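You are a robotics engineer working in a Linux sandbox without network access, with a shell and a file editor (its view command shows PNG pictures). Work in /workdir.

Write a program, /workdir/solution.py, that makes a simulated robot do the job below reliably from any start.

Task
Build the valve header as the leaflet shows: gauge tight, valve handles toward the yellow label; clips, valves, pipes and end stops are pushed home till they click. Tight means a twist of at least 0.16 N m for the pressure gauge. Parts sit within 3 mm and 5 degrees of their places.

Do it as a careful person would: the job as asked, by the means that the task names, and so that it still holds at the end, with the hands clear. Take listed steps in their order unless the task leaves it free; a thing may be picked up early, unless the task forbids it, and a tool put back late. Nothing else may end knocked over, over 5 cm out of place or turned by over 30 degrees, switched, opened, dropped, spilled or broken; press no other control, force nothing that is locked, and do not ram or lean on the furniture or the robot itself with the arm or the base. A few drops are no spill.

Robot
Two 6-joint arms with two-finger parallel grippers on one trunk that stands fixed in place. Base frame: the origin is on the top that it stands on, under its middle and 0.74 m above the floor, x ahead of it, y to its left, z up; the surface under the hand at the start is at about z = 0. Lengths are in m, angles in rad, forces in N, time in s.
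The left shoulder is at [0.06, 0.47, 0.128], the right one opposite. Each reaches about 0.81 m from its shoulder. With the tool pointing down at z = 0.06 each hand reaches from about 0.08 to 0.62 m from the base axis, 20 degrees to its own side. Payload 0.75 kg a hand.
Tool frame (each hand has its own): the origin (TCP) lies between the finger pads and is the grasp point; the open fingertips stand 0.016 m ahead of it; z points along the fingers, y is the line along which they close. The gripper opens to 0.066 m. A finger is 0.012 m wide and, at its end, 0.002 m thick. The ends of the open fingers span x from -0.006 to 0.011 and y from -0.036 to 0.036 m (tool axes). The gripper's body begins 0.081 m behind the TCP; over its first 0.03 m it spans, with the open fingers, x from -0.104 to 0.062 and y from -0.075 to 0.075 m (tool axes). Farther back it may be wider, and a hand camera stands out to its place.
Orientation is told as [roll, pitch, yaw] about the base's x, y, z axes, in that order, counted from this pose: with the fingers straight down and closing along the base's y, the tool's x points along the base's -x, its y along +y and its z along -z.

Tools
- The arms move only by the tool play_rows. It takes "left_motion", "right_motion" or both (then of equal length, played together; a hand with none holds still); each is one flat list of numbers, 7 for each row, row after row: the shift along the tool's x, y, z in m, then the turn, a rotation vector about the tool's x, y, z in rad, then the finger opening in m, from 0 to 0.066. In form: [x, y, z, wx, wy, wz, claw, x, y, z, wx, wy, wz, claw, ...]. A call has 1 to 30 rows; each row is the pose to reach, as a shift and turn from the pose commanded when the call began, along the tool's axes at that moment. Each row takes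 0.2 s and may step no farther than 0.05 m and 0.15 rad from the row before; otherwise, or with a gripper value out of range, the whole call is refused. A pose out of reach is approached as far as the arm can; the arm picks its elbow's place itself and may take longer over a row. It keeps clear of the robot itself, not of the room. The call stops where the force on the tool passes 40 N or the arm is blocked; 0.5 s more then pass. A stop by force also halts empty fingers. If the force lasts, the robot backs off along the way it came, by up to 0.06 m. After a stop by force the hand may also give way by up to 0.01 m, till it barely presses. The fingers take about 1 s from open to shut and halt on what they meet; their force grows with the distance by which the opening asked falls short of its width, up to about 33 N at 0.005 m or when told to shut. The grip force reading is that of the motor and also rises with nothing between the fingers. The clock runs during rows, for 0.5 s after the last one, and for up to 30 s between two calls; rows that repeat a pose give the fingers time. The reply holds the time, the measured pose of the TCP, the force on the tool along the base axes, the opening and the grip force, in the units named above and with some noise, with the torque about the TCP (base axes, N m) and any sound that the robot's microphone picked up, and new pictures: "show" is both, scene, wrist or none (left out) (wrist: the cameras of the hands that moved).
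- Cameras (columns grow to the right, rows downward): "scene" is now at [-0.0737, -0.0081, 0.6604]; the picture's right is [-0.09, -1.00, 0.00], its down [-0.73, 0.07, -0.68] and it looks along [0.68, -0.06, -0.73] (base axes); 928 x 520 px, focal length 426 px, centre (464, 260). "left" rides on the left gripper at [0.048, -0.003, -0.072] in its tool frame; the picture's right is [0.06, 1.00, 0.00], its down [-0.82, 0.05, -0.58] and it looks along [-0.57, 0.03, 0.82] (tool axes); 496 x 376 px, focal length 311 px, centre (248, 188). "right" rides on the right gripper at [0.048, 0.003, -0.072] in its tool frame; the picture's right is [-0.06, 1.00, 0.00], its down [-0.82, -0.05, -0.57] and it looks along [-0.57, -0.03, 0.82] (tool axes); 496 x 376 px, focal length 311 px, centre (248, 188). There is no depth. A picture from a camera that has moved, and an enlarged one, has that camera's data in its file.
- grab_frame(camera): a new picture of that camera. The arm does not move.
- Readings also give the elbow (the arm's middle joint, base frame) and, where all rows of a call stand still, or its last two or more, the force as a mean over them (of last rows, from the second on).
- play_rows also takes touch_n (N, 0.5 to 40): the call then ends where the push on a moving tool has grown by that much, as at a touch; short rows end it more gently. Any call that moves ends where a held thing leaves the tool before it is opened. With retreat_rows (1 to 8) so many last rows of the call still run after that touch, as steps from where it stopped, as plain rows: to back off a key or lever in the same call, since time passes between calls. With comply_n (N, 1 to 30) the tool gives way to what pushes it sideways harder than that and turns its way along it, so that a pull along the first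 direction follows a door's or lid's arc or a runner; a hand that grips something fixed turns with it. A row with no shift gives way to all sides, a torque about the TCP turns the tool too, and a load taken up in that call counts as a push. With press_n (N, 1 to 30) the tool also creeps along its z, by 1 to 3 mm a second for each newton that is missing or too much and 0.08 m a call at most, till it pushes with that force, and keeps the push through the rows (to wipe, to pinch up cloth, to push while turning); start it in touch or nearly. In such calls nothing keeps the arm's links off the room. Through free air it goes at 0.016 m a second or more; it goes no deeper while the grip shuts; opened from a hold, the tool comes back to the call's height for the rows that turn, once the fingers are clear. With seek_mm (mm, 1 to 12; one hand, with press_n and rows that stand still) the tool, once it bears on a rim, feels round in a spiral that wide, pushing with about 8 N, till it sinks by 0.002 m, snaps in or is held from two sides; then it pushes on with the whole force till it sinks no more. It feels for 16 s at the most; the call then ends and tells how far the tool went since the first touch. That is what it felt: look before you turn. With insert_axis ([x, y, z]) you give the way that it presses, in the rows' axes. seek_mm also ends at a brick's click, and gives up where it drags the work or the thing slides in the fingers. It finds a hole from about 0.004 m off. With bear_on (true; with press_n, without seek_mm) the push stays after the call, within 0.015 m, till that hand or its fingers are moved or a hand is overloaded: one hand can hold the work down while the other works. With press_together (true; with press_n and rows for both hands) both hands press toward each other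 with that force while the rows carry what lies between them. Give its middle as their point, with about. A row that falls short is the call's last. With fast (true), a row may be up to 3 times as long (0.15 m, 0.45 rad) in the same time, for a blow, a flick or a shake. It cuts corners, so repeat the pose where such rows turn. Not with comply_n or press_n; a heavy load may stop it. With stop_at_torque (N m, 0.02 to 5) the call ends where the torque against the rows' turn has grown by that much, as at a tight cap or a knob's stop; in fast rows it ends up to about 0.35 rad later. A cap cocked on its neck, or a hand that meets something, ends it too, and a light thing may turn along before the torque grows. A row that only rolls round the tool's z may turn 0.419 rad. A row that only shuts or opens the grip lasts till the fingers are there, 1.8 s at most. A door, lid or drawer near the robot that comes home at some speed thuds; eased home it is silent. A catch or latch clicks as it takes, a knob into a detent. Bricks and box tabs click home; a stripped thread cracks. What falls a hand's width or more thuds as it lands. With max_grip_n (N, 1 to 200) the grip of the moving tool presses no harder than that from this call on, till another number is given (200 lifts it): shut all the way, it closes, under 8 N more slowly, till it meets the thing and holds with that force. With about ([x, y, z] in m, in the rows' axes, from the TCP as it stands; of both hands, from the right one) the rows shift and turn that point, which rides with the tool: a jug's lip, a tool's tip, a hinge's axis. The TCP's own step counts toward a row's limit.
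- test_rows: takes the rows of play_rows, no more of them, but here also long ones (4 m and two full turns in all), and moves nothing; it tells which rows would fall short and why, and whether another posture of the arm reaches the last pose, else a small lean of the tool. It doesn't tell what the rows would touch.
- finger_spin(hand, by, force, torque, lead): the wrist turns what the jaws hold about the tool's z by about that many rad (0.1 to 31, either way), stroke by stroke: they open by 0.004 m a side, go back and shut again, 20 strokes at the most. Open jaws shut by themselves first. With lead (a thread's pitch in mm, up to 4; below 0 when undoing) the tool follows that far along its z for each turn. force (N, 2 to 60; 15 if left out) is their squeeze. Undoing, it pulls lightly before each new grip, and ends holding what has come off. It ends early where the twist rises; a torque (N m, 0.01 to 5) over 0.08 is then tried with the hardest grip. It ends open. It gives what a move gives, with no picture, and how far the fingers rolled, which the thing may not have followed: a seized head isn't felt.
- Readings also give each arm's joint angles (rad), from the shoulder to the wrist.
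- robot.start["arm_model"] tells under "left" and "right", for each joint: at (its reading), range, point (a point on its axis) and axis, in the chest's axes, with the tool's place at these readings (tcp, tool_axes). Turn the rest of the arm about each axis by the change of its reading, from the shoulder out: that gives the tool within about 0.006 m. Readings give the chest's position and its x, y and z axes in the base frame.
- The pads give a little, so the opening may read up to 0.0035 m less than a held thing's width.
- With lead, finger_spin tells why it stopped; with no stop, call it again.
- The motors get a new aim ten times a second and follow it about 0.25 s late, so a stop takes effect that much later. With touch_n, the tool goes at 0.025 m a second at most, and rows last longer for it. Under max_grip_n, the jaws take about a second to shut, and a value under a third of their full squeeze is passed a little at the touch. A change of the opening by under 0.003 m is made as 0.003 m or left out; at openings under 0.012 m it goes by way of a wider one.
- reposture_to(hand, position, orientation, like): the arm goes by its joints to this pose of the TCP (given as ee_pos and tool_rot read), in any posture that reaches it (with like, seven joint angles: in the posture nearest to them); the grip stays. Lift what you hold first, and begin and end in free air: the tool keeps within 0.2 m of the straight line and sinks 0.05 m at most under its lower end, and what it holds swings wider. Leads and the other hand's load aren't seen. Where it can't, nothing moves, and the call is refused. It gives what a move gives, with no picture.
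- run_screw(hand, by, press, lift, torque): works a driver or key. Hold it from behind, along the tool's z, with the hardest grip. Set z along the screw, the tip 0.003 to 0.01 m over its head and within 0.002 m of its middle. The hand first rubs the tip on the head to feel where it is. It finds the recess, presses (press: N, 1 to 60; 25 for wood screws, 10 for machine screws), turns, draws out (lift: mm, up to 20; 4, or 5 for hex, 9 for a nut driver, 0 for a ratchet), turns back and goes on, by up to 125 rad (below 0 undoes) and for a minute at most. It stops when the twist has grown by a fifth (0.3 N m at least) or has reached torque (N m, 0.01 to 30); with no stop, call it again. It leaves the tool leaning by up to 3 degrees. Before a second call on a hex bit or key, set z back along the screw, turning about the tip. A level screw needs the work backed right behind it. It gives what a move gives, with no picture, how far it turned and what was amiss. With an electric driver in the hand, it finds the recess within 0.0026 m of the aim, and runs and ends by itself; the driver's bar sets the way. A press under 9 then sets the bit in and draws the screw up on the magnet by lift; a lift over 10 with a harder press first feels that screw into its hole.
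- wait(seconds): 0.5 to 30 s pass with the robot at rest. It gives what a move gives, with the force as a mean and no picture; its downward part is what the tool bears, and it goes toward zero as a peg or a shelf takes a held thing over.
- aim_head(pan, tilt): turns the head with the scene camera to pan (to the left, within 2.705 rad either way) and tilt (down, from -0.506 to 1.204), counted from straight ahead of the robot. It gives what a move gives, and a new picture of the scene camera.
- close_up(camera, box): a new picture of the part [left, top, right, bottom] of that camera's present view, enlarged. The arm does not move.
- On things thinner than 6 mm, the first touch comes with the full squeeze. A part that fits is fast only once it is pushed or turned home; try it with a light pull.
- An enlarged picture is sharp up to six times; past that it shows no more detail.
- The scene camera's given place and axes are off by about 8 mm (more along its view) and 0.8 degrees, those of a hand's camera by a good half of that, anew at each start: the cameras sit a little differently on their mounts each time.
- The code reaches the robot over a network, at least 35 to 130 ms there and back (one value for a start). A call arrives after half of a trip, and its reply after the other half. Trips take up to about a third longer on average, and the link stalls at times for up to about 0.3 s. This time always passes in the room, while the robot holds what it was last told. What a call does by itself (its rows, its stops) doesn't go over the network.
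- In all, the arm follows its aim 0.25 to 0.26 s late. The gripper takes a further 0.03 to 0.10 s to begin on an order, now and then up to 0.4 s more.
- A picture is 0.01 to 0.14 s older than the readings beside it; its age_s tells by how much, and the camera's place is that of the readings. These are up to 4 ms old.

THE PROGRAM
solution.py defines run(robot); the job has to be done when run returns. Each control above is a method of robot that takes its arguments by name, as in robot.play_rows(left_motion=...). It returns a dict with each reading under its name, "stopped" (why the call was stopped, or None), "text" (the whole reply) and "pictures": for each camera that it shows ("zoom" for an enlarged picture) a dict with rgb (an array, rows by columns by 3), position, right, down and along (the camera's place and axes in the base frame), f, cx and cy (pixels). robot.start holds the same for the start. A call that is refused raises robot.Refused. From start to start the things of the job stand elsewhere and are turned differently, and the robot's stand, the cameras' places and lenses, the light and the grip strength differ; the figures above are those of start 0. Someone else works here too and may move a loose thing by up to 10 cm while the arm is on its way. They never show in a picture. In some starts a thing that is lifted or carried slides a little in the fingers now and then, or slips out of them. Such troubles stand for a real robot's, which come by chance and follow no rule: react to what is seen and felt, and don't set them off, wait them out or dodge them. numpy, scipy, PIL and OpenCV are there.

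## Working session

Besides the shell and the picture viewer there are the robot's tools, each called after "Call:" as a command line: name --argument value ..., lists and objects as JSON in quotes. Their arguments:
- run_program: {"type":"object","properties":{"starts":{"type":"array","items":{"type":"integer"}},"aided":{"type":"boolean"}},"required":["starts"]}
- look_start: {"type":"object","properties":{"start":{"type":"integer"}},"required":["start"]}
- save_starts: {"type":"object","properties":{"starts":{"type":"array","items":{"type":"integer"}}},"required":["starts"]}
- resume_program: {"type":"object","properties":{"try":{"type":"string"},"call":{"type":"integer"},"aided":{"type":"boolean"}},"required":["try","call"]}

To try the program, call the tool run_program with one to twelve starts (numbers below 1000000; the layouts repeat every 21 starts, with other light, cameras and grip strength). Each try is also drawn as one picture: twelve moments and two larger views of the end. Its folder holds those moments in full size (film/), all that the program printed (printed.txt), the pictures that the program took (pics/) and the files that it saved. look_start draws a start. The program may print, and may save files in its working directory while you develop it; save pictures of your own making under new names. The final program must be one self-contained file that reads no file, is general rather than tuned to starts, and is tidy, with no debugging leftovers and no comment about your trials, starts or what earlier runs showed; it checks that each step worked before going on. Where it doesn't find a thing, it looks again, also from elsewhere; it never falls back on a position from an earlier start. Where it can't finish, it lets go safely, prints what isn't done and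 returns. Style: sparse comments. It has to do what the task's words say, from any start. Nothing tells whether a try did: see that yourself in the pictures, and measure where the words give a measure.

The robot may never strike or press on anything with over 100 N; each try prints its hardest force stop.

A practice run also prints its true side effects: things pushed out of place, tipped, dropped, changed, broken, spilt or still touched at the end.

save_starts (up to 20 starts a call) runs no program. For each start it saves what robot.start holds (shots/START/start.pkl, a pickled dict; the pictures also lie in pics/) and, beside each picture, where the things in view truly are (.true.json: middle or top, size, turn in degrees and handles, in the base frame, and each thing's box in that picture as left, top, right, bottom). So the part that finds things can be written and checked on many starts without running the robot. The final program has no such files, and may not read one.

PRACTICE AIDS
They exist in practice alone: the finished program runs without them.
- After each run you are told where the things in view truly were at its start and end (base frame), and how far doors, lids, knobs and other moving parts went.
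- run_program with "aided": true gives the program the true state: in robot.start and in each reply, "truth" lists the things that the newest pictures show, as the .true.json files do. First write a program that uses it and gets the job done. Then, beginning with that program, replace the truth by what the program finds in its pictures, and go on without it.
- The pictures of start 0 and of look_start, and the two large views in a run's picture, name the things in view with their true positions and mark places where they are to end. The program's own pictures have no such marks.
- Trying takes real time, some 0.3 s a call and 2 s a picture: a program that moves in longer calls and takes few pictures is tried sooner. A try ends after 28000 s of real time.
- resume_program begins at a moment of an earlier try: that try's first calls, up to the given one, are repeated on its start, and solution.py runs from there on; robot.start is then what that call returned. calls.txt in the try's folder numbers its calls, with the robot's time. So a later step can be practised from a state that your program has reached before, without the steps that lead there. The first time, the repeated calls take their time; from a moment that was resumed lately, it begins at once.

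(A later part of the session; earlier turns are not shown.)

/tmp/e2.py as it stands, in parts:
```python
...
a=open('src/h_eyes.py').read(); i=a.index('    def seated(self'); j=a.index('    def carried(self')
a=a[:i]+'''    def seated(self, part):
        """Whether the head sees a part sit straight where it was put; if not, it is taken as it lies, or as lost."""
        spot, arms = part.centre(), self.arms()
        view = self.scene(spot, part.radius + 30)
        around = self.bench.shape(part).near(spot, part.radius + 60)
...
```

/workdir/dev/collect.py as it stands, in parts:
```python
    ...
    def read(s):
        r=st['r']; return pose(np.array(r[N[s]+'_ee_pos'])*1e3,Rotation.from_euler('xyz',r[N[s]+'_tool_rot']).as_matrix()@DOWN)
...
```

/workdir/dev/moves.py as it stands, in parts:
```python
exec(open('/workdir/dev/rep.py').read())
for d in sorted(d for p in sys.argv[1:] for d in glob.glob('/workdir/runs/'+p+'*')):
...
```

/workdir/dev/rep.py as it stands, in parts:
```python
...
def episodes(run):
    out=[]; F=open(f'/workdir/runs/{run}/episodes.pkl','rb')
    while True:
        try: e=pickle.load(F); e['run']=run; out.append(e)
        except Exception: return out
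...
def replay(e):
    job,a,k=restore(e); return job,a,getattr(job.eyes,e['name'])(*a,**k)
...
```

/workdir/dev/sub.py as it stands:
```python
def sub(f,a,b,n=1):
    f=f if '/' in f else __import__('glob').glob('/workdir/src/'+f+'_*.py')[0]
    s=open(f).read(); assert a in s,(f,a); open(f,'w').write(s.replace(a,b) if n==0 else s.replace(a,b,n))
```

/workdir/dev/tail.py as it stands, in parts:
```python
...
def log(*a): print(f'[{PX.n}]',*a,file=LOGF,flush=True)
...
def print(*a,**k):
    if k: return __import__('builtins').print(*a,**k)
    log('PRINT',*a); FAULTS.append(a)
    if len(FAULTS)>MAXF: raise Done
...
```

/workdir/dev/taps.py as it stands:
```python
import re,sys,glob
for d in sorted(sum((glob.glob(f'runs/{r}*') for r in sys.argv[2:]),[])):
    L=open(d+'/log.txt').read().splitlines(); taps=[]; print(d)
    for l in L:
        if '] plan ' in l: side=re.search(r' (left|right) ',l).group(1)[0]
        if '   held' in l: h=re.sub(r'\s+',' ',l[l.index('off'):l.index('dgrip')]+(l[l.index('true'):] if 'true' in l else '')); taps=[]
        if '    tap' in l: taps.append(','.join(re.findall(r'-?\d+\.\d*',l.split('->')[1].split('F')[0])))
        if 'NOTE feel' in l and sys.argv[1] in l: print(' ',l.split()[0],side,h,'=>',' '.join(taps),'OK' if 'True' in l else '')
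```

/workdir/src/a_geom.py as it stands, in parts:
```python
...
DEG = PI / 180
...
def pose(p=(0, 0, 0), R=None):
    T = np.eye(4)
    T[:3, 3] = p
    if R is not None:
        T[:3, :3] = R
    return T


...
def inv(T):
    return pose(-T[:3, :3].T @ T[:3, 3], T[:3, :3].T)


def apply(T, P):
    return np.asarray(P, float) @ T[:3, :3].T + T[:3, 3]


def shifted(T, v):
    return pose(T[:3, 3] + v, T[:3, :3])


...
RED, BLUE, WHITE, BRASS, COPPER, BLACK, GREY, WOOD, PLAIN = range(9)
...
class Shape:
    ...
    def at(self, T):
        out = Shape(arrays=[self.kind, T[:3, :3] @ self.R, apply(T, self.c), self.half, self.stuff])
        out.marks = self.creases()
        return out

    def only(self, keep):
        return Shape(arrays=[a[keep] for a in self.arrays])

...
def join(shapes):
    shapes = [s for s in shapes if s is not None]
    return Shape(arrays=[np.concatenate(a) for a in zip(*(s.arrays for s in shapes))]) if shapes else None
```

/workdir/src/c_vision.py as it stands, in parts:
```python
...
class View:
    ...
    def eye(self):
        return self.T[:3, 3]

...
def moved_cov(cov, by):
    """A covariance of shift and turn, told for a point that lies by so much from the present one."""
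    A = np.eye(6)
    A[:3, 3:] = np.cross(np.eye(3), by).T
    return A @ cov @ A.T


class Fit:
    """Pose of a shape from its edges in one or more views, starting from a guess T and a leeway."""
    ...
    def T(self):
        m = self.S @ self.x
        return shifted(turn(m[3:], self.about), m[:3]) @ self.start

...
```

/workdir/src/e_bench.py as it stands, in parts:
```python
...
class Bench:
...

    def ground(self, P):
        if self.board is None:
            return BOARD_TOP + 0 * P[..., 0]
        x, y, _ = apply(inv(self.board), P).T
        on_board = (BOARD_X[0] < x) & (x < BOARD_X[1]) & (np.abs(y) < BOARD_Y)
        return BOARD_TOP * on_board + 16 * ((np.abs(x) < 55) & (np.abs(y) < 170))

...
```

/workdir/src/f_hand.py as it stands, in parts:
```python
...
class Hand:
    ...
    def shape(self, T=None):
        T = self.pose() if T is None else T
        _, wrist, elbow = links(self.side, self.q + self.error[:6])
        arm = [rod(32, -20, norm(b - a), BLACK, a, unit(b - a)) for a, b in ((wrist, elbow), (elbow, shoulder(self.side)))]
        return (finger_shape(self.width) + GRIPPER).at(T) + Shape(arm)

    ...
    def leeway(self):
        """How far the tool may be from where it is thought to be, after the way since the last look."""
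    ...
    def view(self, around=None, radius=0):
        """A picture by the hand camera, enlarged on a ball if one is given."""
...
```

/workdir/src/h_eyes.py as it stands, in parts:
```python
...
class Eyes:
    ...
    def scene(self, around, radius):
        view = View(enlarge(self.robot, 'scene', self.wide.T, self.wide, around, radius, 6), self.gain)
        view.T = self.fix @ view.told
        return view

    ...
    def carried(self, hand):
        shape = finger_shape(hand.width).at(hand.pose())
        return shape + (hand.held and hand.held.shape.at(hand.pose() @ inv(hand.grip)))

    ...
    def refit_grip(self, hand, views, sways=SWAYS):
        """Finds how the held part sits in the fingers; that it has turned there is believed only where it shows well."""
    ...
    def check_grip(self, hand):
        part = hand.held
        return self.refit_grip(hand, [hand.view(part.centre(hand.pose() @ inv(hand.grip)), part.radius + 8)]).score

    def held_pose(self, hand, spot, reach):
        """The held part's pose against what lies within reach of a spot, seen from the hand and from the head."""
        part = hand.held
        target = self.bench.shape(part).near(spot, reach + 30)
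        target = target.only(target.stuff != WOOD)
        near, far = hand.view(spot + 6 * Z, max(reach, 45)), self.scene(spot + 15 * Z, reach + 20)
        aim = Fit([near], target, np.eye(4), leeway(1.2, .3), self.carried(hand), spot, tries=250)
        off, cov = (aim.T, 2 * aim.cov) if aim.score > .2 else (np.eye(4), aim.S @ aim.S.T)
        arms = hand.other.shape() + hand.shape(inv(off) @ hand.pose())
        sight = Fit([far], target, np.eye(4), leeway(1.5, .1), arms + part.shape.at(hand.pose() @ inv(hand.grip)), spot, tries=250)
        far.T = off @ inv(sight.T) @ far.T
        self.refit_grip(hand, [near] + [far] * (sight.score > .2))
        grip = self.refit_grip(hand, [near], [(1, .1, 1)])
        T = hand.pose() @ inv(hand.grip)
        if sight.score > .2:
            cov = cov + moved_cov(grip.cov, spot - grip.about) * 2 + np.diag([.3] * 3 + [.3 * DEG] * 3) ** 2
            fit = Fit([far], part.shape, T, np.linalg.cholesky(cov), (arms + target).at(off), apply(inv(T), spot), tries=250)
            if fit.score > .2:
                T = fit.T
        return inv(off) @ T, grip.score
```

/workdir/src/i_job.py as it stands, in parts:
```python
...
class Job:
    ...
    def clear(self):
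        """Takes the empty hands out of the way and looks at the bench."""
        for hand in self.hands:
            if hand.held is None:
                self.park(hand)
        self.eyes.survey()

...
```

```bash
cd /workdir && python3 dev/taps.py stop 040 | cut -c1-330; python3 dev/taps.py pipe 040 | cut -c1-260
```

```text
runs/040_start44
  [556] r off [ 1.1 -0.1 -1.6] tilt [-0.4 0. ] yaw 0.5 true[426. -28. 219.] -13.0 3 => -1.1,-0.4,6.4 OK
  [586] l off [ 0.7 0.9 -1.3] tilt [-0.2 -0. ] yaw 0.4 true[426. 26. 218.] -61.0 2 => -0.9,-0.7,17.5 0.8,1.2,7.5 OK
  [617] r off [ 0.1 -0.4 -2. ] tilt [-0.4 0.3] yaw 0.4 true[426. 81. 218.] 128.0 1 => 0.8,0.4,15.1 -0.1,0.1,14.3 0.4,-1.5,16. -1.7,-0.,15.1 -1.3,1.3,15.3 -0.4,-1.1,10.9 OK
runs/040_start45
  [629] r off [ 1.7 -1.1 -1.4] tilt [ 0.2 -0. ] yaw -0.8 true[ 426. -127. 218.] 178.0 1 => -0.2,1.,8.6 OK
  [664] l off [-0.9 -2.3 0. ] tilt [-1.3 5. ] yaw -0.3 true[423. -73. 219.] -62.0 1 => -0.1,0.,15.4 1.4,0.8,15.8 -0.3,-2.,16.5 0.7,1.4,10.4 OK
  [715] r off [ 1.3 2.1 -0.4] tilt [-0.1 0.1] yaw -0.0 true[424. -15. 221.] 30.0 0 => 0.5,0.1,9.5 OK
runs/040_start46
  [569] r off [ 1.1 -0.4 -1.7] tilt [-0. 0.] yaw 0.2 true[425. -29. 219.] 5.0 3 => 0.,-0.2,10.7 OK
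  [599] l off [ 0.4 -1. -2.1] tilt [0.3 0.1] yaw 0.1 true[425. 25. 217.] 45.0 1 => 0.5,-0.,15.7 -0.6,-0.6,15.8 -0.6,0.9,8.3 OK
  [632] r off [1.4 0.9 0.1] tilt [-0.1 -0. ] yaw 0.6 true[425. 82. 219.] 1.0 1 => -0.9,-0.2,8.4 OK
runs/040_start47
  [613] r off [-0.5 -0.3 -0.3] tilt [0.2 0.2] yaw -0.9 true[424. -28. 219.] 2.0 0 => -0.4,0.6,8.7 OK
  [640] l off [-0.4 -0.3 0.9] tilt [0.1 0.3] yaw -0.8 true[425. 27. 218.] -2.0 1 => 0.9,-0.6,17.1 -0.5,1.5,7.5 OK
  [675] r off [-0. 0.8 -1. ] tilt [-0.4 -0.1] yaw -0.8 true[424. 82. 220.] 50.0 1 => 0.7,-0.2,12.8 -0.3,-0.8,13.4 -0.3,0.7,13. -1.1,-0.2,13.8 1.,0.2,13.1 -0.3,1.4,14.7 0.8,-1.2,13.9 0.8,2.,13. -1.6,-1.1,14.5 
  [695] r off [0.5 0.3 1.5] tilt [-0. -0.4] yaw -1.4 true[424. 83. 222.] 50.0 1 => 0.3,0.2,13.9 -0.3,-0.4,14.5 -1.4,2.,15.5 1.4,-1.8,13.5 1.3,1.,14.3 -1.2,0.5,15.3 -0.6,-2.4,15.3 -1.9,-0.7,15.3 1.8,-1.3,10.9 OK
runs/040_start50
  [586] r off [ 0.1 0.8 -1.1] tilt [ 0.5 -1. ] yaw -0.9 true[424. -27. 220.] 131.0 0 => 1.6,0.8,15.2 0.4,0.7,15.2 -0.2,-0.2,15.4 1.3,-1.3,15.5 -2.6,0.4,15.4 1.5,-2.1,15.8 -0.9,-0.3,15.5 -1.3,2.3,15.2 -1.2,-5.,15.5 
  [606] r off [ 0.7 2.2 -2.8] tilt [-0. -0.1] yaw -0.9 true[424. -25. 218.] 131.0 0 => 1.6,-0.4,15.4 -0.1,2.1,15.5 0.2,1.,15.2 0.,-3.1,15.6 -0.2,1.3,15.5 -0.5,-0.8,15.3 -2.4,1.5,15.7 -0.5,-1.3,15.5 -1.7,0.4,15.6 
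  [626] r off [-0.2 0.8 -0.8] tilt [ 0.3 -0.6] yaw -1.3 true[424. -27. 220.] 131.0 1 => 1.8,2.9,15.5 1.1,-0.2,15.4 -0.2,1.5,15.5 -1.4,-1.6,15.6 1.2,0.6,15.6 -0.3,1.3,15.4 -1.6,-1.6,15.3 -0.2,0.5,15.5 1.7,-1.6,16. 
  [669] r off [-0.4 0.2 0. ] tilt [ 0.4 -0.1] yaw -1.0 true[423. -26. 221.] -150.0 1 => -0.1,1.5,15.3 0.6,-0.9,15.4 -1.4,-0.4,15.4 2.,-0.6,15.6 -1.,0.3,15.3 2.,0.7,15.2 -1.,-0.1,15.4 -0.3,-2.5,15.2 0.6,0.7,15.2 
  [689] r off [1.4 2.6 1.4] tilt [0.1 0. ] yaw -1.1 true[424. -26. 222.] -150.0 1 => 1.5,0.7,15.4 -0.8,3.3,15.5 0.1,0.,15.4 -1.4,-0.2,15.4 1.5,-1.4,15.4 -1.7,1.5,15.4 1.5,-2.4,15.4 -0.8,-1.2,15.3 -1.,3.,15.4 
  [706] r off [ 0.6 -1.1 0.5] tilt [0.2 0.2] yaw -1.0 true[424. -28. 221.] -150.0 0 => -0.2,2.5,15. 1.2,0.5,14.9 -0.2,1.,15.1 1.1,-1.4,14.8 -2.1,0.3,15.5 -0.6,-1.5,15.2 -0.2,0.2,15. -0.2,-1.3,15.1 2.3,0.4,15.1 
  [748] r off [-0.7 -0.9 -2.4] tilt [0.6 0.3] yaw -0.7 true[423. -27. 218.] -150.0 2 => -0.6,1.2,15.6 2.3,1.3,15.7 0.1,1.6,15.5 2.6,-1.2,16. 0.8,-0.9,15.9 -0.3,-0.2,15.6 -1.2,-0.3,15.8 2.,0.2,15.9 -2.1,-2.2,16. 
  [765] r off [-0.1 0.4 -0.2] tilt [-0.5 -0. ] yaw -0.9 true[424. -25. 221.] -150.0 1 => 2.8,1.,15.8 0.3,1.4,16.1 3.2,-0.9,15.9 -0.7,0.1,16. 1.7,-1.3,15.7 0.3,0.5,16. -1.2,-3.,15.8 -0.6,0.7,16. 1.7,-1.3,16. 
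  [782] r off [ 0.3 0.9 -1. ] tilt [ 0.9 -0.2] yaw -0.9 true[425. -25. 220.] -150.0 2 => -0.3,0.9,15.6 2.4,0.2,15.6 1.7,0.3,15.6 0.,-0.8,15.8 -0.6,0.1,15.3 -1.8,-1.,15.5 0.8,-1.2,15.5 1.4,1.5,15.4 -2.3,1.7,15.8 
  [822] r off [0.5 0.4 0.3] tilt [-0.6 -0.8] yaw -1.2 true[426. -25. 220.] 165.0 0 => 0.2,1.6,17.1 1.8,0.3,17. 0.3,0.1,17.2 0.3,-0.4,17.2 -0.,0.,17.3 -2.3,0.9,17.5 -0.2,-2.,17.2 -0.7,-1.3,17.4 -1.9,0.9,17.4 
  [842] r off [1. 0.4 0.1] tilt [ 0. -0.2] yaw -1.3 true[426. -25. 220.] 164.0 0 => -0.5,2.2,16.6 1.2,1.6,16.4 0.2,1.7,16.4 0.2,-0.4,16.5 -1.6,0.8,16.8 0.7,-1.,16.5 -0.9,-0.3,16.8 1.6,-0.2,16.6 -1.8,-1.3,16.9 
  [856] r off [ 0. -0.8 -0.1] tilt [ 0.1 -0. ] yaw -0.7 true[425. -26. 220.] 165.0 0 => -0.1,1.5,16.3 0.5,0.7,16.4 0.6,-1.,16.4 -0.8,0.4,16.6 0.1,-2.,16.3 -2.9,0.5,16.7 0.5,-1.,16.3 -2.5,-0.5,16.5 2.5,-0.4,16.5 
  [895] r off [ 1.1 0.2 -1.3] tilt [0.8 0.6] yaw -0.8 true[427. -26. 219.] -175.0 1 => 0.8,1.8,15.6 0.2,0.2,15.6 -0.9,-0.1,15.6 1.3,-2.4,15.6 1.5,0.2,15.6 0.1,-0.8,15.6 0.1,0.6,15.7 -1.3,1.3,15.6 -1.2,-2.,15.9 
  [915] r off [1.5 0.7 2.6] tilt [-0.1 -0. ] yaw -0.7 true[427. -25. 222.] -175.0 2 => 0.9,1.6,15.4 0.3,1.,15.6 0.5,-0.5,15.5 -1.,0.9,15.7 0.,-1.3,15.5 -1.7,-0.,15.6 0.9,-1.3,15.8 -0.1,0.4,15.6 2.5,-1.,15.8 
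  [932] r off [-0.1 0.2 0.2] tilt [0.4 0.2] yaw -0.9 true[426. -25. 220.] -175.0 2 => 0.5,0.3,15.7 -1.3,0.3,15.5 1.7,-1.1,15.8 -0.4,0.2,15.6 -0.1,-1.7,15.6 -0.3,3.,15.1 1.6,0.3,15.7 -1.6,-0.7,15.5 0.6,1.7,15.8 
  [975] r off [ 1.2 0.5 -1.1] tilt [-0.1 -0.2] yaw -0.8 true[426. -25. 220.] 178.0 0 => 0.1,-0.8,15.9 -1.4,1.5,16. -0.5,1.,15.9 1.3,0.4,15.8 -0.1,-1.3,15.6 -1.8,-0.5,16. 0.7,2.,15.7 2.,-1.5,15.6 -1.3,1.3,15.9 
  [995] r off [ 0.6 1.5 -0.1] tilt [ 0.2 -0.2] yaw -0.7 true[426. -24. 220.] 178.0 3 => 0.2,0.4,16.3 -0.1,-0.1,16.2 -1.,-1.6,16.1 1.4,-0.5,16.3 -0.8,0.3,16.1 0.4,1.5,16.1 1.5,-2.8,16.4 -3.5,1.5,15.9 -1.3,-0.3,15.8 
  [1012] r off [ 0.6 -0.2 -0.7] tilt [-0.4 -0.1] yaw -0.5 true[425. -26. 220.] 178.0 0 => 0.8,-0.5,15.3 -1.2,1.1,15.5 0.6,-0.7,15.5 0.2,-0.2,15.5 -1.,-0.7,15.6 -0.3,1.4,15.6 1.2,0.5,15.2 0.3,-2.2,15.4 -2.1,-0.7,15.7 
  [1051] r off [0.2 1.1 3. ] tilt [-0.7 -0.3] yaw -0.9 true[423. -25. 225.] 176.0 2 => -0.4,-0.7,13.8 0.9,0.8,13.8 -0.4,0.5,13.7 1.2,-1.3,13.8 -0.9,0.5,14. -1.,-1.1,13.7 1.4,0.3,13.7 -0.8,2.4,14.2 -1.3,1.1,14.1 
  [1071] r off [0.8 0.4 0.4] tilt [-0.6 -0. ] yaw -1.2 true[425. -25. 222.] 176.0 1 => 1.4,-0.3,14.1 -1.6,0.4,13.9 0.,0.3,14.1 -1.1,-2.1,14.1 0.3,-1.2,14.1 0.6,2.,13.9 -1.,-0.2,13.9 1.5,0.9,13.9 -0.4,2.3,14.3 
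  [1091] r off [0. 0.8 1.4] tilt [ 0.3 -0.1] yaw -1.0 true[424. -25. 223.] 177.0 1 => 0.9,0.1,13.8 -1.2,0.2,13.9 0.4,-1.2,13.6 0.,1.5,13.7 0.4,-1.5,13.9 -1.6,-1.3,14. 1.3,0.5,13.9 -2.2,2.,13.8 -0.1,-0.4,13.9 
  [1133] r off [ 1. -0.1 -2.1] tilt [-0. -0.1] yaw -0.7 true[426. -26. 218.] 167.0 0 => 0.,0.4,15.3 1.7,-0.7,15.3 -1.,-0.1,15.5 1.3,-2.5,15.6 -0.2,-0.5,15.7 0.4,2.1,15.6 2.,1.,15.3 -1.8,1.3,15.9 -0.3,-2.3,15.6 
  [1150] r off [ 0.8 0.7 -1.2] tilt [-0.1 0. ] yaw -0.5 true[426. -25. 219.] 167.0 0 => 1.4,-0.6,15.5 -1.5,1.,15.8 0.5,0.2,15.4 -0.7,-0.2,15.6 0.3,-1.6,15.3 -0.8,2.,15.7 1.9,0.3,15.2 -2.,-0.8,15.7 1.4,1.5,15.3 
  [1170] r off [ 0.3 0.5 -0.2] tilt [-0. 0.2] yaw -1.0 true[425. -25. 220.] 166.0 0 => 0.3,0.8,15.3 -0.,-1.2,15.5 -1.3,0.9,15.4 2.6,0.1,15.2 0.4,-0.2,15.5 -2.3,-0.1,15.5 -0.9,-1.6,15.4 1.7,0.7,15.1 0.1,2.4,15.3 
  [1214] r off [-1.7 0.9 -1.3] tilt [0.8 0.3] yaw -0.6 true[424. -25. 219.] 150.0 1 => 2.7,0.7,15.2 1.,1.8,15. 1.5,0.1,15.5 -0.7,1.2,15.4 0.8,-1.7,15.5 0.1,-0.3,15.5 -1.3,-0.5,15.7 -0.1,-2.9,15.6 -1.6,-0.9,15.5 
  [1234] r off [ 1.8 -0.5 -1.5] tilt [0.4 0.1] yaw -2.2 true[428. -26. 218.] 149.0 1 => 1.5,2.5,16.5 0.5,1.7,16.7 1.7,-0.,16.7 -0.9,0.7,16.6 1.2,-1.4,16.6 -0.4,-0.3,16.7 -1.3,-1.5,16.9 0.5,-0.1,17. -1.6,0.5,16.8 
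  [1254] r off [ 0.6 0.4 -0.1] tilt [-0. 0.3] yaw -1.1 true[427. -25. 219.] 150.0 1 => 2.3,2.2,16.3 1.1,1.6,16.3 0.4,0.3,16.5 -1.4,0.3,16.5 1.8,-1.8,16.6 -0.3,0.,16.5 -0.7,-2.1,16.7 0.7,-0.8,16.6 -0.8,1.7,16.4 
  [1296] r off [-0.2 -0.2 0.7] tilt [0. 0.1] yaw -0.6 true[425. -26. 221.] 150.0 2 => 1.3,1.7,15.6 1.8,1.7,15.7 -0.7,0.7,15.7 2.2,0.4,15.5 0.2,-0.5,15.8 -2.,0.2,15.8 1.4,-2.8,15.8 -1.6,-0.3,15.5 1.9,-2.1,16.1 
  [1313] r off [ 0.1 -0.2 -0.7] tilt [-0.4 0.3] yaw -0.9 true[425. -26. 220.] 150.0 2 => 0.6,1.4,15.7 0.5,1.5,15.8 -0.2,0.9,15.5 1.5,-2.,15.7 -0.4,0.5,15.4 1.4,-1.,15.5 -2.3,-0.6,15.6 -0.4,-1.4,15.7 0.7,1.6,15.4 
  [1330] r off [ 0.2 1.1 -1.2] tilt [ 0.2 -0.2] yaw -1.0 true[426. -24. 220.] 150.0 1 => 0.9,0.4,15.5 -0.2,2.3,15.5 0.4,-0.7,15.4 -1.,1.4,15.7 -0.7,0.,15.8 -1.2,0.4,15.6 0.5,-2.2,15.7 -1.1,-0.8,15.5 2.4,-0.3,15.8 
runs/040_start51
  [672] r off [0.7 0.8 1.6] tilt [ 0. -0.2] yaw -0.3 true[426. -31. 221.] 165.0 1 => -0.1,0.6,8.3 OK
  [702] l off [ 0.3 -0.2 -0.6] tilt [-0.3 0.1] yaw -0.7 true[427. 26. 219.] 29.0 3 => 0.7,-0.1,6.2 OK
  [764] r off [1.2 1.2 5.2] tilt [-0.2 -0.8] yaw -0.9 true[427. 81. 226.] 175.0 1 => -0.1,0.9,13.4 -0.6,-0.,13.4 1.,-1.,15.3 0.4,-0.6,14.7 2.5,0.6,15.3 -2.3,-1.5,11.2 OK
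runs/040_start52
  [743] r off [-0. -0.4 -2.1] tilt [ 0.1 -0.1] yaw -0.5 true[425. -28. 218.] -41.0 1 => -1.7,1.3,16.3 -0.1,0.3,16.3 1.9,-0.4,16.2 0.3,0.8,16.1 1.8,-1.2,16.2 -0.7,-0.2,16.1 0.8,-2.1,16.4 -0.8,-1.1,16.3 -0.6,0.8,16.4 
  [760] r off [-0.6 0.6 0.3] tilt [-0.1 -0.1] yaw -0.0 true[425. -27. 220.] -40.0 1 => 3.1,0.5,16.5 -0.7,1.7,16.7 1.7,-1.4,16.6 1.2,1.5,16.4 -1.1,-0.1,16.6 0.1,-0.7,16.6 -0.3,-0.3,16.6 1.7,0.7,16.6 -0.4,-1.9,16.6 
  [774] r off [-1.1 0.6 -0.1] tilt [-0.1 -0.2] yaw -0.4 true[424. -27. 220.] -40.0 1 => 1.8,-0.4,16.8 -1.,1.1,16.5 1.2,-0.8,16.5 -0.1,-0.1,16.6 -1.8,-1.4,16.7 -0.2,1.3,16.8 1.,-1.9,16.6 1.8,1.8,16.6 -1.9,-1.5,16.6 
  [816] r off [1.3 1. 1.5] tilt [-0.1 -0.1] yaw -0.3 true[426. -28. 220.] -26.0 1 => 0.5,0.3,16.6 -0.6,0.2,16.5 -0.8,-2.2,16.7 0.7,-0.6,16.8 0.1,1.2,16.5 -1.1,0.3,16.5 3.1,-0.5,17. 0.4,-1.7,16.6 0.9,2.5,16.4 
  [833] r off [-0.3 -1.4 -0.8] tilt [-0. -0.] yaw -0.3 true[425. -28. 219.] -26.0 1 => 0.2,-0.3,15.9 -0.5,1.,15.6 -1.5,-1.6,16. 1.9,0.3,15.3 -0.7,-0.6,15.6 1.2,2.,9.8 OK
  [863] l off [ 0.5 0.5 -0.3] tilt [-0.2 0. ] yaw -0.3 true[427. 28. 218.] -167.0 0 => 1.5,-1.6,16.7 0.5,0.1,10.7 OK
  [897] r off [ 1.5 0.2 -1.3] tilt [ 0. -0.] yaw 0.1 true[427. 84. 218.] -146.0 2 => -0.2,-1.1,8.8 OK
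runs/040_start53
  [586] r off [-0.5 -0.6 -1. ] tilt [0. 0.] yaw 0.3 true[425. -29. 220.] 179.0 1 => -0.1,0.,10.7 OK
  [617] l off [ 1. 0.1 -0.8] tilt [-0.4 -0.1] yaw 0.4 true[427. 27. 218.] -100.0 2 => 0.3,0.4,9.7 OK
  [659] r off [ 0.4 -1. -1.2] tilt [0.3 0.2] yaw 0.2 true[426. 81. 219.] -148.0 1 => 0.2,0.4,13.7 -0.4,-0.1,14.7 0.9,-0.2,14.1 -0.,-1.5,15.5 -3.3,0.4,15.9 0.1,1.2,13.5 -1.8,-0.4,15.6 -1.5,1.8,15.2 1.6,-1.5,15.9 
  [668] r off [-0.1 -0.3 -0.3] tilt [-0. 0.2] yaw 0.7 true[425. 81. 220.] -147.0 1 => 1.,0.1,7.6 OK
runs/040_start44
  [459] l off [0.1 0.8 0.1] tilt [-0.3 -0.1] yaw 0.5 true[425. -28. 186.] 119.0 1 => 0.3,0.8,10.7 OK
  [485] l off [-0.5 -0.9 -1.2] tilt [-0.6 0.1] yaw 0.3 true[425. 25. 184.] 150.0 0 => -0.2,1.,9.1 OK
  [510] l off [-0.7 -0.8 -0.3] tilt [-0.2 0.3] yaw 0.4 true[425. 81. 186.] -165.0 0 => 0.6,0.6,13.9 OK
runs/040_start45
  [495] l off [ 1.2 -2.7 -2. ] tilt [-0.5 0.7] yaw -0.5 true[ 424. -128. 184.] 149.0 2 => 1.1,0.9,13.7 OK
  [548] l off [-0.5 -0.1 -2. ] tilt [ 0.1 -0.3] yaw 0.2 true[424. -71. 182.] 15.0 0 => 0.5,0.8,13.1 OK
  [585] l off [ 0. -0.9 -2.4] tilt [ 0.3 -0.2] yaw -0.5 true[424. -18. 183.] 149.0 1 => 2.,-0.3,15.5 -1.5,-3.2,18.8 1.3,-0.3,16.9 0.2,0.4,17.1 -0.1,-3.6,18.7 0.7,-0.9,18.3 -2.5,-1.1,18.7 -0.6,-0.4,18.6 -0.6,1.6,18.4 
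  [597] l off [-0. -1.6 1.4] tilt [-0.4 0.6] yaw -0.4 true[424. -18. 186.] 150.0 1 => 0.5,1.,11.9 OK
runs/040_start46
  [463] l off [ 0.8 0.7 -0.9] tilt [ 0.1 -0.2] yaw 0.2 true[426. -28. 184.] 120.0 1 => 0.6,-3.7,18.7 0.9,0.1,13.4 OK
  [496] l off [-0.9 -1.1 -2.4] tilt [0.6 0.2] yaw 0.6 true[423. 25. 183.] 150.0 2 => 0.2,0.2,17.8 -0.3,0.9,10.1 OK
  [529] l off [ 0.3 -1. -3.1] tilt [-0. -0.] yaw 0.5 true[425. 80. 182.] 168.0 1 => 0.8,0.1,17.8 0.4,0.5,14.6 OK
runs/040_start47
  [472] l off [ 0.7 1.1 -2.6] tilt [-0.3 -0.3] yaw -0.4 true[424. -26. 183.] 119.0 2 => 2.6,-0.2,12.7 OK
  [498] l off [-0. -0.9 -2.6] tilt [-0.7 -0.2] yaw -0.6 true[424. 27. 181.] 150.0 0 => 0.6,-0.3,10.8 OK
  [530] l off [-0.9 0.4 -1.9] tilt [0.1 0.2] yaw -1.0 true[424. 83. 182.] -165.0 0 => -0.,-0.5,12.3 OK
runs/040_start50
  [482] l off [ 0.7 0.3 -1.4] tilt [0.1 0.4] yaw -0.9 true[425. -25. 186.] 120.0 1 => -0.5,-0.,12.3 OK
  [511] l off [-0. 0.5 -1.2] tilt [ 0. -0.1] yaw -0.9 true[424. 30. 184.] 149.0 2 => 0.,-1.3,13.1 OK
  [544] l off [ 1.3 -0.6 -1.6] tilt [-0.2 -0. ] yaw -0.6 true[424. 84. 184.] -165.0 0 => 0.8,0.2,15.4 OK
runs/040_start51
  [583] l off [ 0.7 0.6 -2.3] tilt [-0.1 0.2] yaw -0.3 true[426. -29. 183.] 75.0 0 => 0.6,-5.3,19. 0.5,0.2,11.5 OK
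  [612] l off [-0.6 -1. 0. ] tilt [-0.1 0.2] yaw -0.7 true[424. 24. 186.] 150.0 1 => 2.,0.,13.8 OK
  [643] l off [ 0. 0.1 -2.5] tilt [ 0.2 -0.1] yaw -0.7 true[426. 80. 182.] -165.0 0 => 0.6,-0.7,18.2 -0.1,0.1,17.4 0.5,0.4,13.5 OK
runs/040_start52
  [651] l off [ 1. 1.8 -0.7] tilt [-0.3 -0.4] yaw -0.2 true[426. -25. 185.] 120.0 1 => 0.8,-3.7,18.1 0.9,0.4,13. OK
  [683] l off [ 1.4 0.6 -0.8] tilt [-0. -0.] yaw -0.4 true[427. 29. 183.] 150.0 1 => -1.1,-0.7,14.1 OK
  [709] l off [-1. -0.4 -0.4] tilt [-0.1 0.3] yaw -0.4 true[424. 83. 184.] -174.0 0 => 1.5,-0.3,15.2 OK
runs/040_start53
  [498] l off [ 0.2 -0.6 -1.9] tilt [0.1 0.2] yaw 0.9 true[424. -28. 184.] 118.0 1 => 0.6,-1.6,17.8 -0.,0.1,17.8 -0.2,-0.6,18. 2.2,1.2,17.9 -1.5,0.6,18. 0.4,1.1,17.8 1.,-0.7,17.5 -1.9,-2.2,18.1 0.1,2.4,17.9 
  [504] l off [-1.3 -0.3 0.2] tilt [-0.1 0. ] yaw 0.2 true[424. -28. 185.] 118.0 0 => 0.5,1.1,13.3 OK
  [530] l off [ 0.3 -0.9 -0.6] tilt [-0.4 0.4] yaw 0.5 true[426. 27. 184.] 150.0 0 => 0.4,-0.1,11.5 OK
  [559] l off [-0.2 -0.3 0.6] tilt [ 0. -0.1] yaw 0.0 true[426. 81. 185.] -165.0 0 => 0.7,0.4,13.2 OK
```

```bash
cd /workdir && cp -r src /tmp/src040 && cat dev/util.py dev/mont.py | head -60; python3 - <<'E'
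exec(open('dev/sub.py').read())
sub('e','''    def ground(self, P):''','''    def stack(self, part):
        """The fitted parts that a pipe or an end stop goes onto; they lean a little in their seats."""
        return [p for p in self.parts if part.round and p.home and p.colour == part.colour]

    def ground(self, P):''')
sub('h','''        part = hand.held
        target = self.bench.shape(part).near(spot, reach + 30)
        target = target.only(target.stuff != WOOD)
        near, far = hand.view(spot + 6 * Z, max(reach, 45)), self.scene(spot + 15 * Z, reach + 20)
        aim = Fit([near], target, np.eye(4), leeway(1.2, .3), self.carried(hand), spot, tries=250)
        off, cov = (aim.T, 2 * aim.cov) if aim.score > .2 else (np.eye(4), aim.S @ aim.S.T)
        arms = hand.other.shape() + hand.shape(inv(off) @ hand.pose())
        sight = Fit([far], target, np.eye(4), leeway(1.5, .1), arms + part.shape.at(hand.pose() @ inv(hand.grip)), spot, tries=250)
''','''        part = hand.held
        stack = self.bench.stack(part)
        target, beside, play = self.bench.shape(part, *stack).near(spot, reach + 30), None, 0
        target = target.only(target.stuff != WOOD)
        if stack:
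            target, beside = join([p.shape.at(p.T) for p in stack]), target
            play = moved_cov(leeway(0, [1.2, 1.2, 0]) ** 2, spot - stack[-1].T[:3, 3])
        within = lambda shift, spin: np.linalg.cholesky(leeway(shift, spin) ** 2 + play)
        near, far = hand.view(spot + 6 * Z, max(reach, 45)), self.scene(spot + 15 * Z, reach + 20)
        aim = Fit([near], target, np.eye(4), within(1.2, .3), self.carried(hand) + beside, spot, tries=250)
        off, cov = (aim.T, 2 * aim.cov) if aim.score > .2 else (np.eye(4), aim.S @ aim.S.T)
        arms = hand.other.shape() + hand.shape(inv(off) @ hand.pose()) + beside
        sight = Fit([far], target, np.eye(4), within(1.5, .1), arms + part.shape.at(hand.pose() @ inv(hand.grip)), spot, tries=250)
''')
sub('h','''        return inv(off) @ T, grip.score''','''        return shifted(T, spot - apply(off, spot)), grip.score''')
E
sed -n 1,231p src/a_geom.py | grep -n "def \|class " | head -60; grep -n "__add__" -A6 src/a_geom.py
```

```text
import sys,glob,json,pickle,time
sys.path.insert(0,'/workdir/dev')
for f in sorted(glob.glob('/workdir/src/*.py')): exec(compile(open(f).read(),f,'exec'))
from mont import mont
np.set_printoptions(precision=2,suppress=True,linewidth=170)
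def loadpic(f):
    d=json.load(open(f[:-4]+'.json')); d['rgb']=cv2.imread(f)[...,::-1].copy(); return d
def draw(view,items,others=None,k=1,gamma=1):
    im=cv2.resize(np.ascontiguousarray((255*(view.raw[...,::-1]/255.)**gamma).astype(np.uint8)),None,fx=k,fy=k,interpolation=cv2.INTER_CUBIC)
    for i,sh in enumerate(items):
        e=Edges(view,sh,others,2000)
        for u,b in zip(e.uv,e.border): cv2.circle(im,tuple(((u+.5)*k*8-4).astype(int)),7,[(0,255,0),(255,0,255),(255,255,0)][i%3] if b else (0,160,255),-1,cv2.LINE_AA,3)
    return im
NAME={-1:'left',1:'right'}
def readT(r,s): return pose(np.array(r[NAME[s]+'_ee_pos'])*1e3,Rotation.from_euler('xyz',r[NAME[s]+'_tool_rot']).as_matrix()@DOWN)
def readq(r,s): return np.delete(np.array(r[NAME[s]+'_joint angles']),2)
def truth(s): return {(t['name'],i):t for i,t in enumerate(json.load(open(f'/workdir/shots/{s}/pics/000_scene.true.json'))['things'])}
import sys, cv2, numpy as np
FIT=__name__=='__main__'
def mont(files,out,cols,scale=1.0,crop=None,labels=None):
    import os; ims=[]; files=[f for f in files if not isinstance(f,str) or os.path.exists(f)]
    for i,f in enumerate(files):
        im=cv2.imread(f) if isinstance(f,str) else f.copy()
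        if crop: im=im[crop[1]:crop[3],crop[0]:crop[2]]
        im=cv2.resize(im,None,fx=scale,fy=scale,interpolation=cv2.INTER_AREA if scale<1 else cv2.INTER_CUBIC)
        if scale>0 and im.shape[1]>scale*620: im=cv2.resize(im,None,fx=scale*600/im.shape[1],fy=scale*600/im.shape[1],interpolation=cv2.INTER_AREA) if isinstance(f,str) and FIT else im
        t=labels[i] if labels else (f[-22:] if isinstance(f,str) else str(i))
        cv2.putText(im,t,(3,14),0,0.45,(0,0,0),3); cv2.putText(im,t,(3,14),0,0.45,(0,255,255),1)
        ims.append(im)
    h=max(i.shape[0] for i in ims); w=max(i.shape[1] for i in ims)
    rows=(len(ims)+cols-1)//cols
    M=np.zeros((rows*h,cols*w,3),np.uint8)
    for k,im in enumerate(ims):
        M[k//cols*h:k//cols*h+im.shape[0],k%cols*w:k%cols*w+im.shape[1]]=im
    cv2.imwrite(out,M)
if __name__=='__main__':
    mont(sys.argv[4:],sys.argv[1],int(sys.argv[2]),float(sys.argv[3]))
18:def unit(v):
22:def norm(v):
26:def rot(w):
35:def rotvec(R):
39:def pose(p=(0, 0, 0), R=None):
47:def turn(w, about=(0, 0, 0)):
52:def inv(T):
56:def apply(T, P):
60:def shifted(T, v):
64:def gap(A, B):
69:def nudged(T, v, w):
73:def blend(A, B, s):
78:def angle(a, b):
82:def swing(a, b):
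87:def frame(z, x):
93:def heading(a):
103:def box(x, y, z, stuff):
109:def slab(a, b, across, wide, thick, stuff):
117:def rod(r, z0, z1, stuff, at=(0, 0, 0), axis=Z, kind=ROD):
122:def ring(r, z, stuff, **place):
127:class Shape:
130:    def __init__(self, solids=(), arrays=None):
135:    def at(self, T):
140:    def only(self, keep):
143:    def __add__(self, other):
148:    def local(self, P):
151:    def distance(self, P):
162:    def cast(self, eye, P, shrink=0.):
182:    def creases(self):
199:    def outline(self, eye):
211:    def near(self, p, reach):
214:    def hulls(self):
220:    def points(self, k, u):
224:def spread(half):
229:def join(shapes):
143:    def __add__(self, other):
144-        if other is None:
145-            return self
146-        return Shape(arrays=[np.concatenate(p) for p in zip(self.arrays, other.arrays)])
147-
148-    def local(self, P):
149-        return (P[None] - self.c[:, None]) @ self.R
```

```bash
cd /workdir && sed -n '/def held_pose/,$p' src/h_eyes.py; grep -n "def stack" -A3 src/e_bench.py
```

```text
    def held_pose(self, hand, spot, reach):
        """The held part's pose against what lies within reach of a spot, seen from the hand and from the head."""
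        part = hand.held
        stack = self.bench.stack(part)
        target, beside, play = self.bench.shape(part, *stack).near(spot, reach + 30), None, 0
        target = target.only(target.stuff != WOOD)
        if stack:
            target, beside = join([p.shape.at(p.T) for p in stack]), target
            play = moved_cov(leeway(0, [1.2, 1.2, 0]) ** 2, spot - stack[-1].T[:3, 3])
        within = lambda shift, spin: np.linalg.cholesky(leeway(shift, spin) ** 2 + play)
        near, far = hand.view(spot + 6 * Z, max(reach, 45)), self.scene(spot + 15 * Z, reach + 20)
        aim = Fit([near], target, np.eye(4), within(1.2, .3), self.carried(hand) + beside, spot, tries=250)
        off, cov = (aim.T, 2 * aim.cov) if aim.score > .2 else (np.eye(4), aim.S @ aim.S.T)
        arms = hand.other.shape() + hand.shape(inv(off) @ hand.pose()) + beside
        sight = Fit([far], target, np.eye(4), within(1.5, .1), arms + part.shape.at(hand.pose() @ inv(hand.grip)), spot, tries=250)
        far.T = off @ inv(sight.T) @ far.T
        self.refit_grip(hand, [near] + [far] * (sight.score > .2))
        grip = self.refit_grip(hand, [near], [(1, .1, 1)])
        T = hand.pose() @ inv(hand.grip)
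        if sight.score > .2:
            cov = cov + moved_cov(grip.cov, spot - grip.about) * 2 + np.diag([.3] * 3 + [.3 * DEG] * 3) ** 2
            fit = Fit([far], part.shape, T, np.linalg.cholesky(cov), (arms + target).at(off), apply(inv(T), spot), tries=250)
            if fit.score > .2:
                T = fit.T
        return shifted(T, spot - apply(off, spot)), grip.score
27:    def stack(self, part):
28-        """The fitted parts that a pipe or an end stop goes onto; they lean a little in their seats."""
29-        return [p for p in self.parts if part.round and p.home and p.colour == part.colour]
30-
```

```bash
cd /workdir && python3 - <<'E'
exec(open('dev/sub.py').read())
s=open('src/h_eyes.py').read()
i=s.index('    def held_pose')
s=s[:i]+'''    def held_pose(self, hand, spot, reach):
        """The held part's pose against what it goes onto at a spot, seen from the hand and from the head."""
        part = hand.held
        stack = self.bench.stack(part)
        target, beside, play = self.bench.shape(part, *stack).near(spot, reach + 30), None, 0
        target = target.only(target.stuff != WOOD)
        if stack:
            target, beside = join([p.shape.at(p.T) for p in stack]), target
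            play = moved_cov(leeway(0, [1.2, 1.2, 0]) ** 2, spot - stack[-1].T[:3, 3])

        def offset(view, S, hidden):
            fit = Fit([view], target, np.eye(4), np.linalg.cholesky(S ** 2 + play), hidden + beside, spot, tries=250)
            if fit.score < .2:
                return np.eye(4), S ** 2, False
            return pose(apply(fit.T, spot) - spot) if stack else fit.T, 2 * fit.cov, True

        near, far = hand.view(spot + 6 * Z, max(reach, 45)), self.scene(spot + 15 * Z, reach + 20)
        off, cov, _ = offset(near, leeway(1.2, .3), self.carried(hand))
        arms = hand.other.shape() + hand.shape(inv(off) @ hand.pose())
        sight, _, seen = offset(far, leeway(1.5, .1), arms + part.shape.at(hand.pose() @ inv(hand.grip)))
        far.T = off @ inv(sight) @ far.T
        self.refit_grip(hand, [near] + [far] * seen)
        grip = self.refit_grip(hand, [near], [(1, .1, 1)])
        T = hand.pose() @ inv(hand.grip)
        if seen:
            cov = cov + moved_cov(grip.cov, spot - grip.about) * 2 + np.diag([.3] * 3 + [.3 * DEG] * 3) ** 2
            fit = Fit([far], part.shape, T, np.linalg.cholesky(cov), (arms + target).at(off), apply(inv(T), spot), tries=250)
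            if fit.score > .2:
                T = fit.T
        return inv(off) @ T, grip.score
'''
open('src/h_eyes.py','w').write(s)
E
cat > dev/hq.py <<'E'
exec(open('/workdir/dev/rep.py').read())
import re
FITS=[]
f0=Fit.__init__
def fi(s,*a,**k): f0(s,*a,**k); FITS.append(s)
Fit.__init__=fi
kind=sys.argv[1]; O=[];N=[]
num=lambda s:np.array([float(x) for x in re.findall(r'-?\d+\.\d*',s)])
for run in sorted(os.path.basename(d) for r in sys.argv[2:] for d in glob.glob(f'/workdir/runs/{r}*')):
    L=open(f'/workdir/runs/{run}/log.txt').read().splitlines(); E={e['n']:e for e in episodes(run) if e['name']=='held_pose'}; cnt=0
    for l in L:
        if '   held' in l: n=int(l[1:l.index(']')]); old=num(l[l.index('off'):l.index('tilt')]); taps=[]
        if '    tap' in l: taps.append(num(l.split('->')[1].split('F')[0]))
        if 'NOTE feel' in l and kind in l:
            ok='True' in l; cnt+=not ok
            if cnt>5 and not ok: continue
            FITS.clear(); job,a,(T,sc)=replay(E[n]); new=T[:3,3]-a[1]; d=(old-new)[:2]
            seat=taps[-1][:2]
            print(run[-2:],n,l.split('feel')[1][:11],'shift',d.round(1),'scores %.2f %.2f %.2f'%(FITS[0].score,FITS[1].score,FITS[-1].score),'tilt',(T[:2,2]/DEG).round(1),('seat',seat,'->',(seat-d).round(1),len(taps)) if ok else 'FAIL')
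            if ok: O.append(seat);N.append(seat-d)
print('old',np.mean(O,0),np.std(O,0),'new',np.mean(N,0),np.std(N,0))
E
python3 dev/hq.py stop 040 | sed 's/array//g' > /tmp/a.txt & python3 dev/hq.py pipe 040 | sed 's/array//g' > /tmp/b.txt; wait; cat /tmp/a.txt /tmp/b.txt
```

```text
44 555  red stop T shift [ 0.2 -0.7] scores 0.00 0.55 0.34 tilt [-0.4  0.1] ('seat', ([-1.1, -0.4]), '->', ([-1.3,  0.3]), 1)
44 584  white stop shift [0.6 1. ] scores 0.00 0.40 0.33 tilt [1.  0.3] ('seat', ([0.8, 1.2]), '->', ([0.2, 0.2]), 2)
44 611  blue stop  shift [-0.2 -0.2] scores 0.00 0.49 0.25 tilt [-0.5  0.1] ('seat', ([-0.4, -1.1]), '->', ([-0.2, -0.9]), 6)
45 628  red stop T shift [0.1 0.2] scores 0.37 0.48 0.55 tilt [ 0.3 -0. ] ('seat', ([-0.2,  1. ]), '->', ([-0.3,  0.8]), 1)
45 660  white stop shift [ 0.6 -0.2] scores 0.32 0.41 0.42 tilt [-0.3  1.4] ('seat', ([0.7, 1.4]), '->', ([0.1, 1.6]), 4)
45 714  blue stop  shift [1.9 0.6] scores 0.44 0.47 0.00 tilt [-0.1  0.1] ('seat', ([0.5, 0.1]), '->', ([-1.4, -0.5]), 1)
46 568  red stop T shift [0.5 0. ] scores 0.00 0.57 0.11 tilt [-0.1  0. ] ('seat', ([ 0. , -0.2]), '->', ([-0.5, -0.2]), 1)
46 596  white stop shift [0.2 0. ] scores 0.00 0.39 0.07 tilt [0.2 0.1] ('seat', ([-0.6,  0.9]), '->', ([-0.8,  0.9]), 3)
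46 631  blue stop  shift [1.4 0.5] scores 0.52 0.00 0.41 tilt [-0.1 -0.1] ('seat', ([-0.9, -0.2]), '->', ([-2.3, -0.7]), 1)
47 612  red stop T shift [1.7 1.2] scores 0.47 0.58 0.14 tilt [0.1 0.2] ('seat', ([-0.4,  0.6]), '->', ([-2.1, -0.6]), 1)
47 638  white stop shift [ 0.2 -0.1] scores 0.00 0.38 0.08 tilt [0.1 0.2] ('seat', ([-0.5,  1.5]), '->', ([-0.7,  1.6]), 2)
47 666  blue stop  shift [-0.7  1.2] scores 0.27 0.52 0.43 tilt [ 0.  -0.9] FAIL
47 686  blue stop  shift [ 0.3 -0. ] scores 0.27 0.51 0.38 tilt [ 0.1 -0.8] ('seat', ([ 1.8, -1.3]), '->', ([ 1.5, -1.3]), 9)
50 577  red stop F shift [ 0.3 -0.3] scores 0.00 0.39 0.00 tilt [ 0.6 -0.9] FAIL
50 597  red stop F shift [-0.1  0. ] scores 0.00 0.38 0.00 tilt [-0.4  0.8] FAIL
50 617  red stop F shift [-0.  -0.5] scores 0.00 0.41 0.00 tilt [ 0.4 -0.6] FAIL
50 660  red stop F shift [4.3 6.2] scores 0.23 0.45 0.22 tilt [-1.7 -2.7] FAIL
50 680  red stop F shift [-1.3  0.1] scores 0.22 0.42 0.18 tilt [0.1 0. ] FAIL
51 671  red stop T shift [2.  0.5] scores 0.49 0.50 0.00 tilt [ 0.1 -0.3] ('seat', ([-0.1,  0.6]), '->', ([-2.1,  0.1]), 1)
51 701  white stop shift [-0.4  0. ] scores 0.00 0.37 0.28 tilt [-0.1  0.1] ('seat', ([ 0.7, -0.1]), '->', ([ 1.1, -0.1]), 1)
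51 758  blue stop  shift [0.  0.1] scores 0.30 0.48 0.38 tilt [ 0.9 -1.7] ('seat', ([-2.3, -1.5]), '->', ([-2.3, -1.6]), 6)
52 734  red stop F shift [0.2 2.9] scores 0.00 0.48 0.45 tilt [-0.  -0.1] FAIL
52 751  red stop F shift [0.9 5.7] scores 0.00 0.50 0.32 tilt [ 0.  -0.3] FAIL
52 765  red stop F shift [0.5 5.4] scores 0.00 0.51 0.34 tilt [-0.3 -0.3] FAIL
52 807  red stop F shift [2.5 6.1] scores 0.46 0.54 0.37 tilt [-0.3 -0.1] FAIL
52 827  red stop T shift [1.9 3.8] scores 0.45 0.53 0.36 tilt [-0.2 -0.1] ('seat', ([1.2, 2. ]), '->', ([-0.7, -1.8]), 6)
52 861  white stop shift [ 0.3 -1.9] scores 0.00 0.32 0.00 tilt [-0.3 -0.1] ('seat', ([0.5, 0.1]), '->', ([0.2, 2. ]), 2)
52 896  blue stop  shift [0.4 0.1] scores 0.55 0.00 0.42 tilt [ 0.  -0.1] ('seat', ([-0.2, -1.1]), '->', ([-0.6, -1.2]), 1)
53 585  red stop T shift [-0.4  0.5] scores 0.00 0.54 0.04 tilt [ 0.  -0.1] ('seat', ([-0.1,  0. ]), '->', ([ 0.3, -0.5]), 1)
53 616  white stop shift [-0.2  0.1] scores 0.00 0.36 0.26 tilt [-0.1  0. ] ('seat', ([0.3, 0.4]), '->', ([0.5, 0.3]), 1)
53 650  blue stop  shift [ 0.1 -0.1] scores 0.22 0.45 0.34 tilt [0.2 0.2] FAIL
53 667  blue stop  shift [0.8 0.1] scores 0.26 0.44 0.36 tilt [-0.5  0. ] ('seat', ([1. , 0.1]), '->', ([ 0.2, -0. ]), 1)
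old [0.03 0.19] [0.88 0.93] new [-0.53 -0.08] [1.06 1.01]
44 458  red pipe T shift [-0.  -0.3] scores 0.27 0.54 0.53 tilt [-0.5 -0. ] ('seat', ([0.3, 0.8]), '->', ([0.3, 1.1]), 1)
44 484  white pipe shift [-0.4  0.8] scores 0.28 0.49 0.38 tilt [-1.3  0.2] ('seat', ([-0.2,  1. ]), '->', ([0.2, 0.2]), 1)
44 509  blue pipe  shift [-0.2  0. ] scores 0.34 0.52 0.38 tilt [-0.7  0.4] ('seat', ([0.6, 0.6]), '->', ([0.8, 0.6]), 1)
45 494  red pipe T shift [0.  0.3] scores 0.27 0.35 0.52 tilt [-0.5  0.8] ('seat', ([1.1, 0.9]), '->', ([1.1, 0.6]), 1)
45 547  white pipe shift [ 0.1 -0.1] scores 0.30 0.49 0.42 tilt [-0.2  0.1] ('seat', ([0.5, 0.8]), '->', ([0.4, 0.9]), 1)
45 576  blue pipe  shift [0.7 0.6] scores 0.32 0.51 0.47 tilt [0.2 0.1] FAIL
45 596  blue pipe  shift [0.  0.3] scores 0.30 0.52 0.53 tilt [-0.5  0.6] ('seat', ([0.5, 1. ]), '->', ([0.5, 0.7]), 1)
46 461  red pipe T shift [-0.2  2.6] scores 0.30 0.50 0.46 tilt [-0.4  0.2] ('seat', ([0.9, 0.1]), '->', ([ 1.1, -2.5]), 2)
46 494  white pipe shift [0.2 0.9] scores 0.29 0.50 0.32 tilt [0.8 0.3] ('seat', ([-0.3,  0.9]), '->', ([-0.5, -0. ]), 2)
46 527  blue pipe  shift [0.4 0. ] scores 0.40 0.52 0.43 tilt [0.6 0.1] ('seat', ([0.4, 0.5]), '->', ([-0. ,  0.5]), 2)
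47 471  red pipe T shift [0.3 0.3] scores 0.29 0.56 0.51 tilt [-0.1 -0.2] ('seat', ([ 2.6, -0.2]), '->', ([ 2.3, -0.5]), 1)
47 497  white pipe shift [0.8 0.6] scores 0.11 0.50 0.15 tilt [0.1 1.7] ('seat', ([ 0.6, -0.3]), '->', ([-0.2, -0.9]), 1)
47 529  blue pipe  shift [0.3 0.1] scores 0.32 0.52 0.45 tilt [0.2 0.1] ('seat', ([-0. , -0.5]), '->', ([-0.3, -0.6]), 1)
50 481  red pipe T shift [-0.5 -0.1] scores 0.28 0.42 0.44 tilt [-0.4  0.4] ('seat', ([-0.5, -0. ]), '->', ([-0. ,  0.1]), 1)
50 510  white pipe shift [ 0.  -1.7] scores 0.00 0.44 0.16 tilt [0.2 1. ] ('seat', ([ 0. , -1.3]), '->', ([-0. ,  0.4]), 1)
50 543  blue pipe  shift [0.3 0.3] scores 0.35 0.43 0.30 tilt [ 0.2 -0.3] ('seat', ([0.8, 0.2]), '->', ([ 0.5, -0.1]), 1)
51 581  red pipe T shift [1.6 2.4] scores 0.50 0.51 0.51 tilt [-0.4  0.1] ('seat', ([0.5, 0.2]), '->', ([-1.1, -2.2]), 2)
51 611  white pipe shift [ 0.9 -0.3] scores 0.17 0.44 0.44 tilt [0.3 0.2] ('seat', ([2., 0.]), '->', ([1.1, 0.3]), 1)
51 640  blue pipe  shift [0.1 0.2] scores 0.38 0.51 0.40 tilt [ 0.3 -0.1] ('seat', ([0.5, 0.4]), '->', ([0.4, 0.2]), 3)
52 649  red pipe T shift [0.9 0.4] scores 0.43 0.48 0.27 tilt [ 0.2 -2.6] ('seat', ([0.9, 0.4]), '->', ([-0., -0.]), 2)
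52 682  white pipe shift [0.4 0.2] scores 0.37 0.45 0.16 tilt [-0.1 -0.2] ('seat', ([-1.1, -0.7]), '->', ([-1.5, -0.9]), 1)
52 708  blue pipe  shift [ 0.7 -0.3] scores 0.31 0.46 0.23 tilt [0.  0.3] ('seat', ([ 1.5, -0.3]), '->', ([0.8, 0. ]), 1)
53 489  red pipe F shift [ 0.1 -1.6] scores 0.44 0.52 0.29 tilt [-0.3 -1. ] FAIL
53 503  red pipe T shift [-0.   0.1] scores 0.31 0.51 0.57 tilt [-0.2 -0. ] ('seat', ([0.5, 1.1]), '->', ([0.5, 1. ]), 1)
53 529  white pipe shift [-0.2 -0. ] scores 0.12 0.45 0.35 tilt [-0.3  0.5] ('seat', ([ 0.4, -0.1]), '->', ([ 0.6, -0.1]), 1)
53 558  blue pipe  shift [0.2 0.7] scores 0.35 0.48 0.36 tilt [-0.1 -0. ] ('seat', ([0.7, 0.4]), '->', ([ 0.5, -0.3]), 1)
old [0.55 0.25] [0.75 0.6 ] new [ 0.31 -0.06] [0.75 0.86]
```

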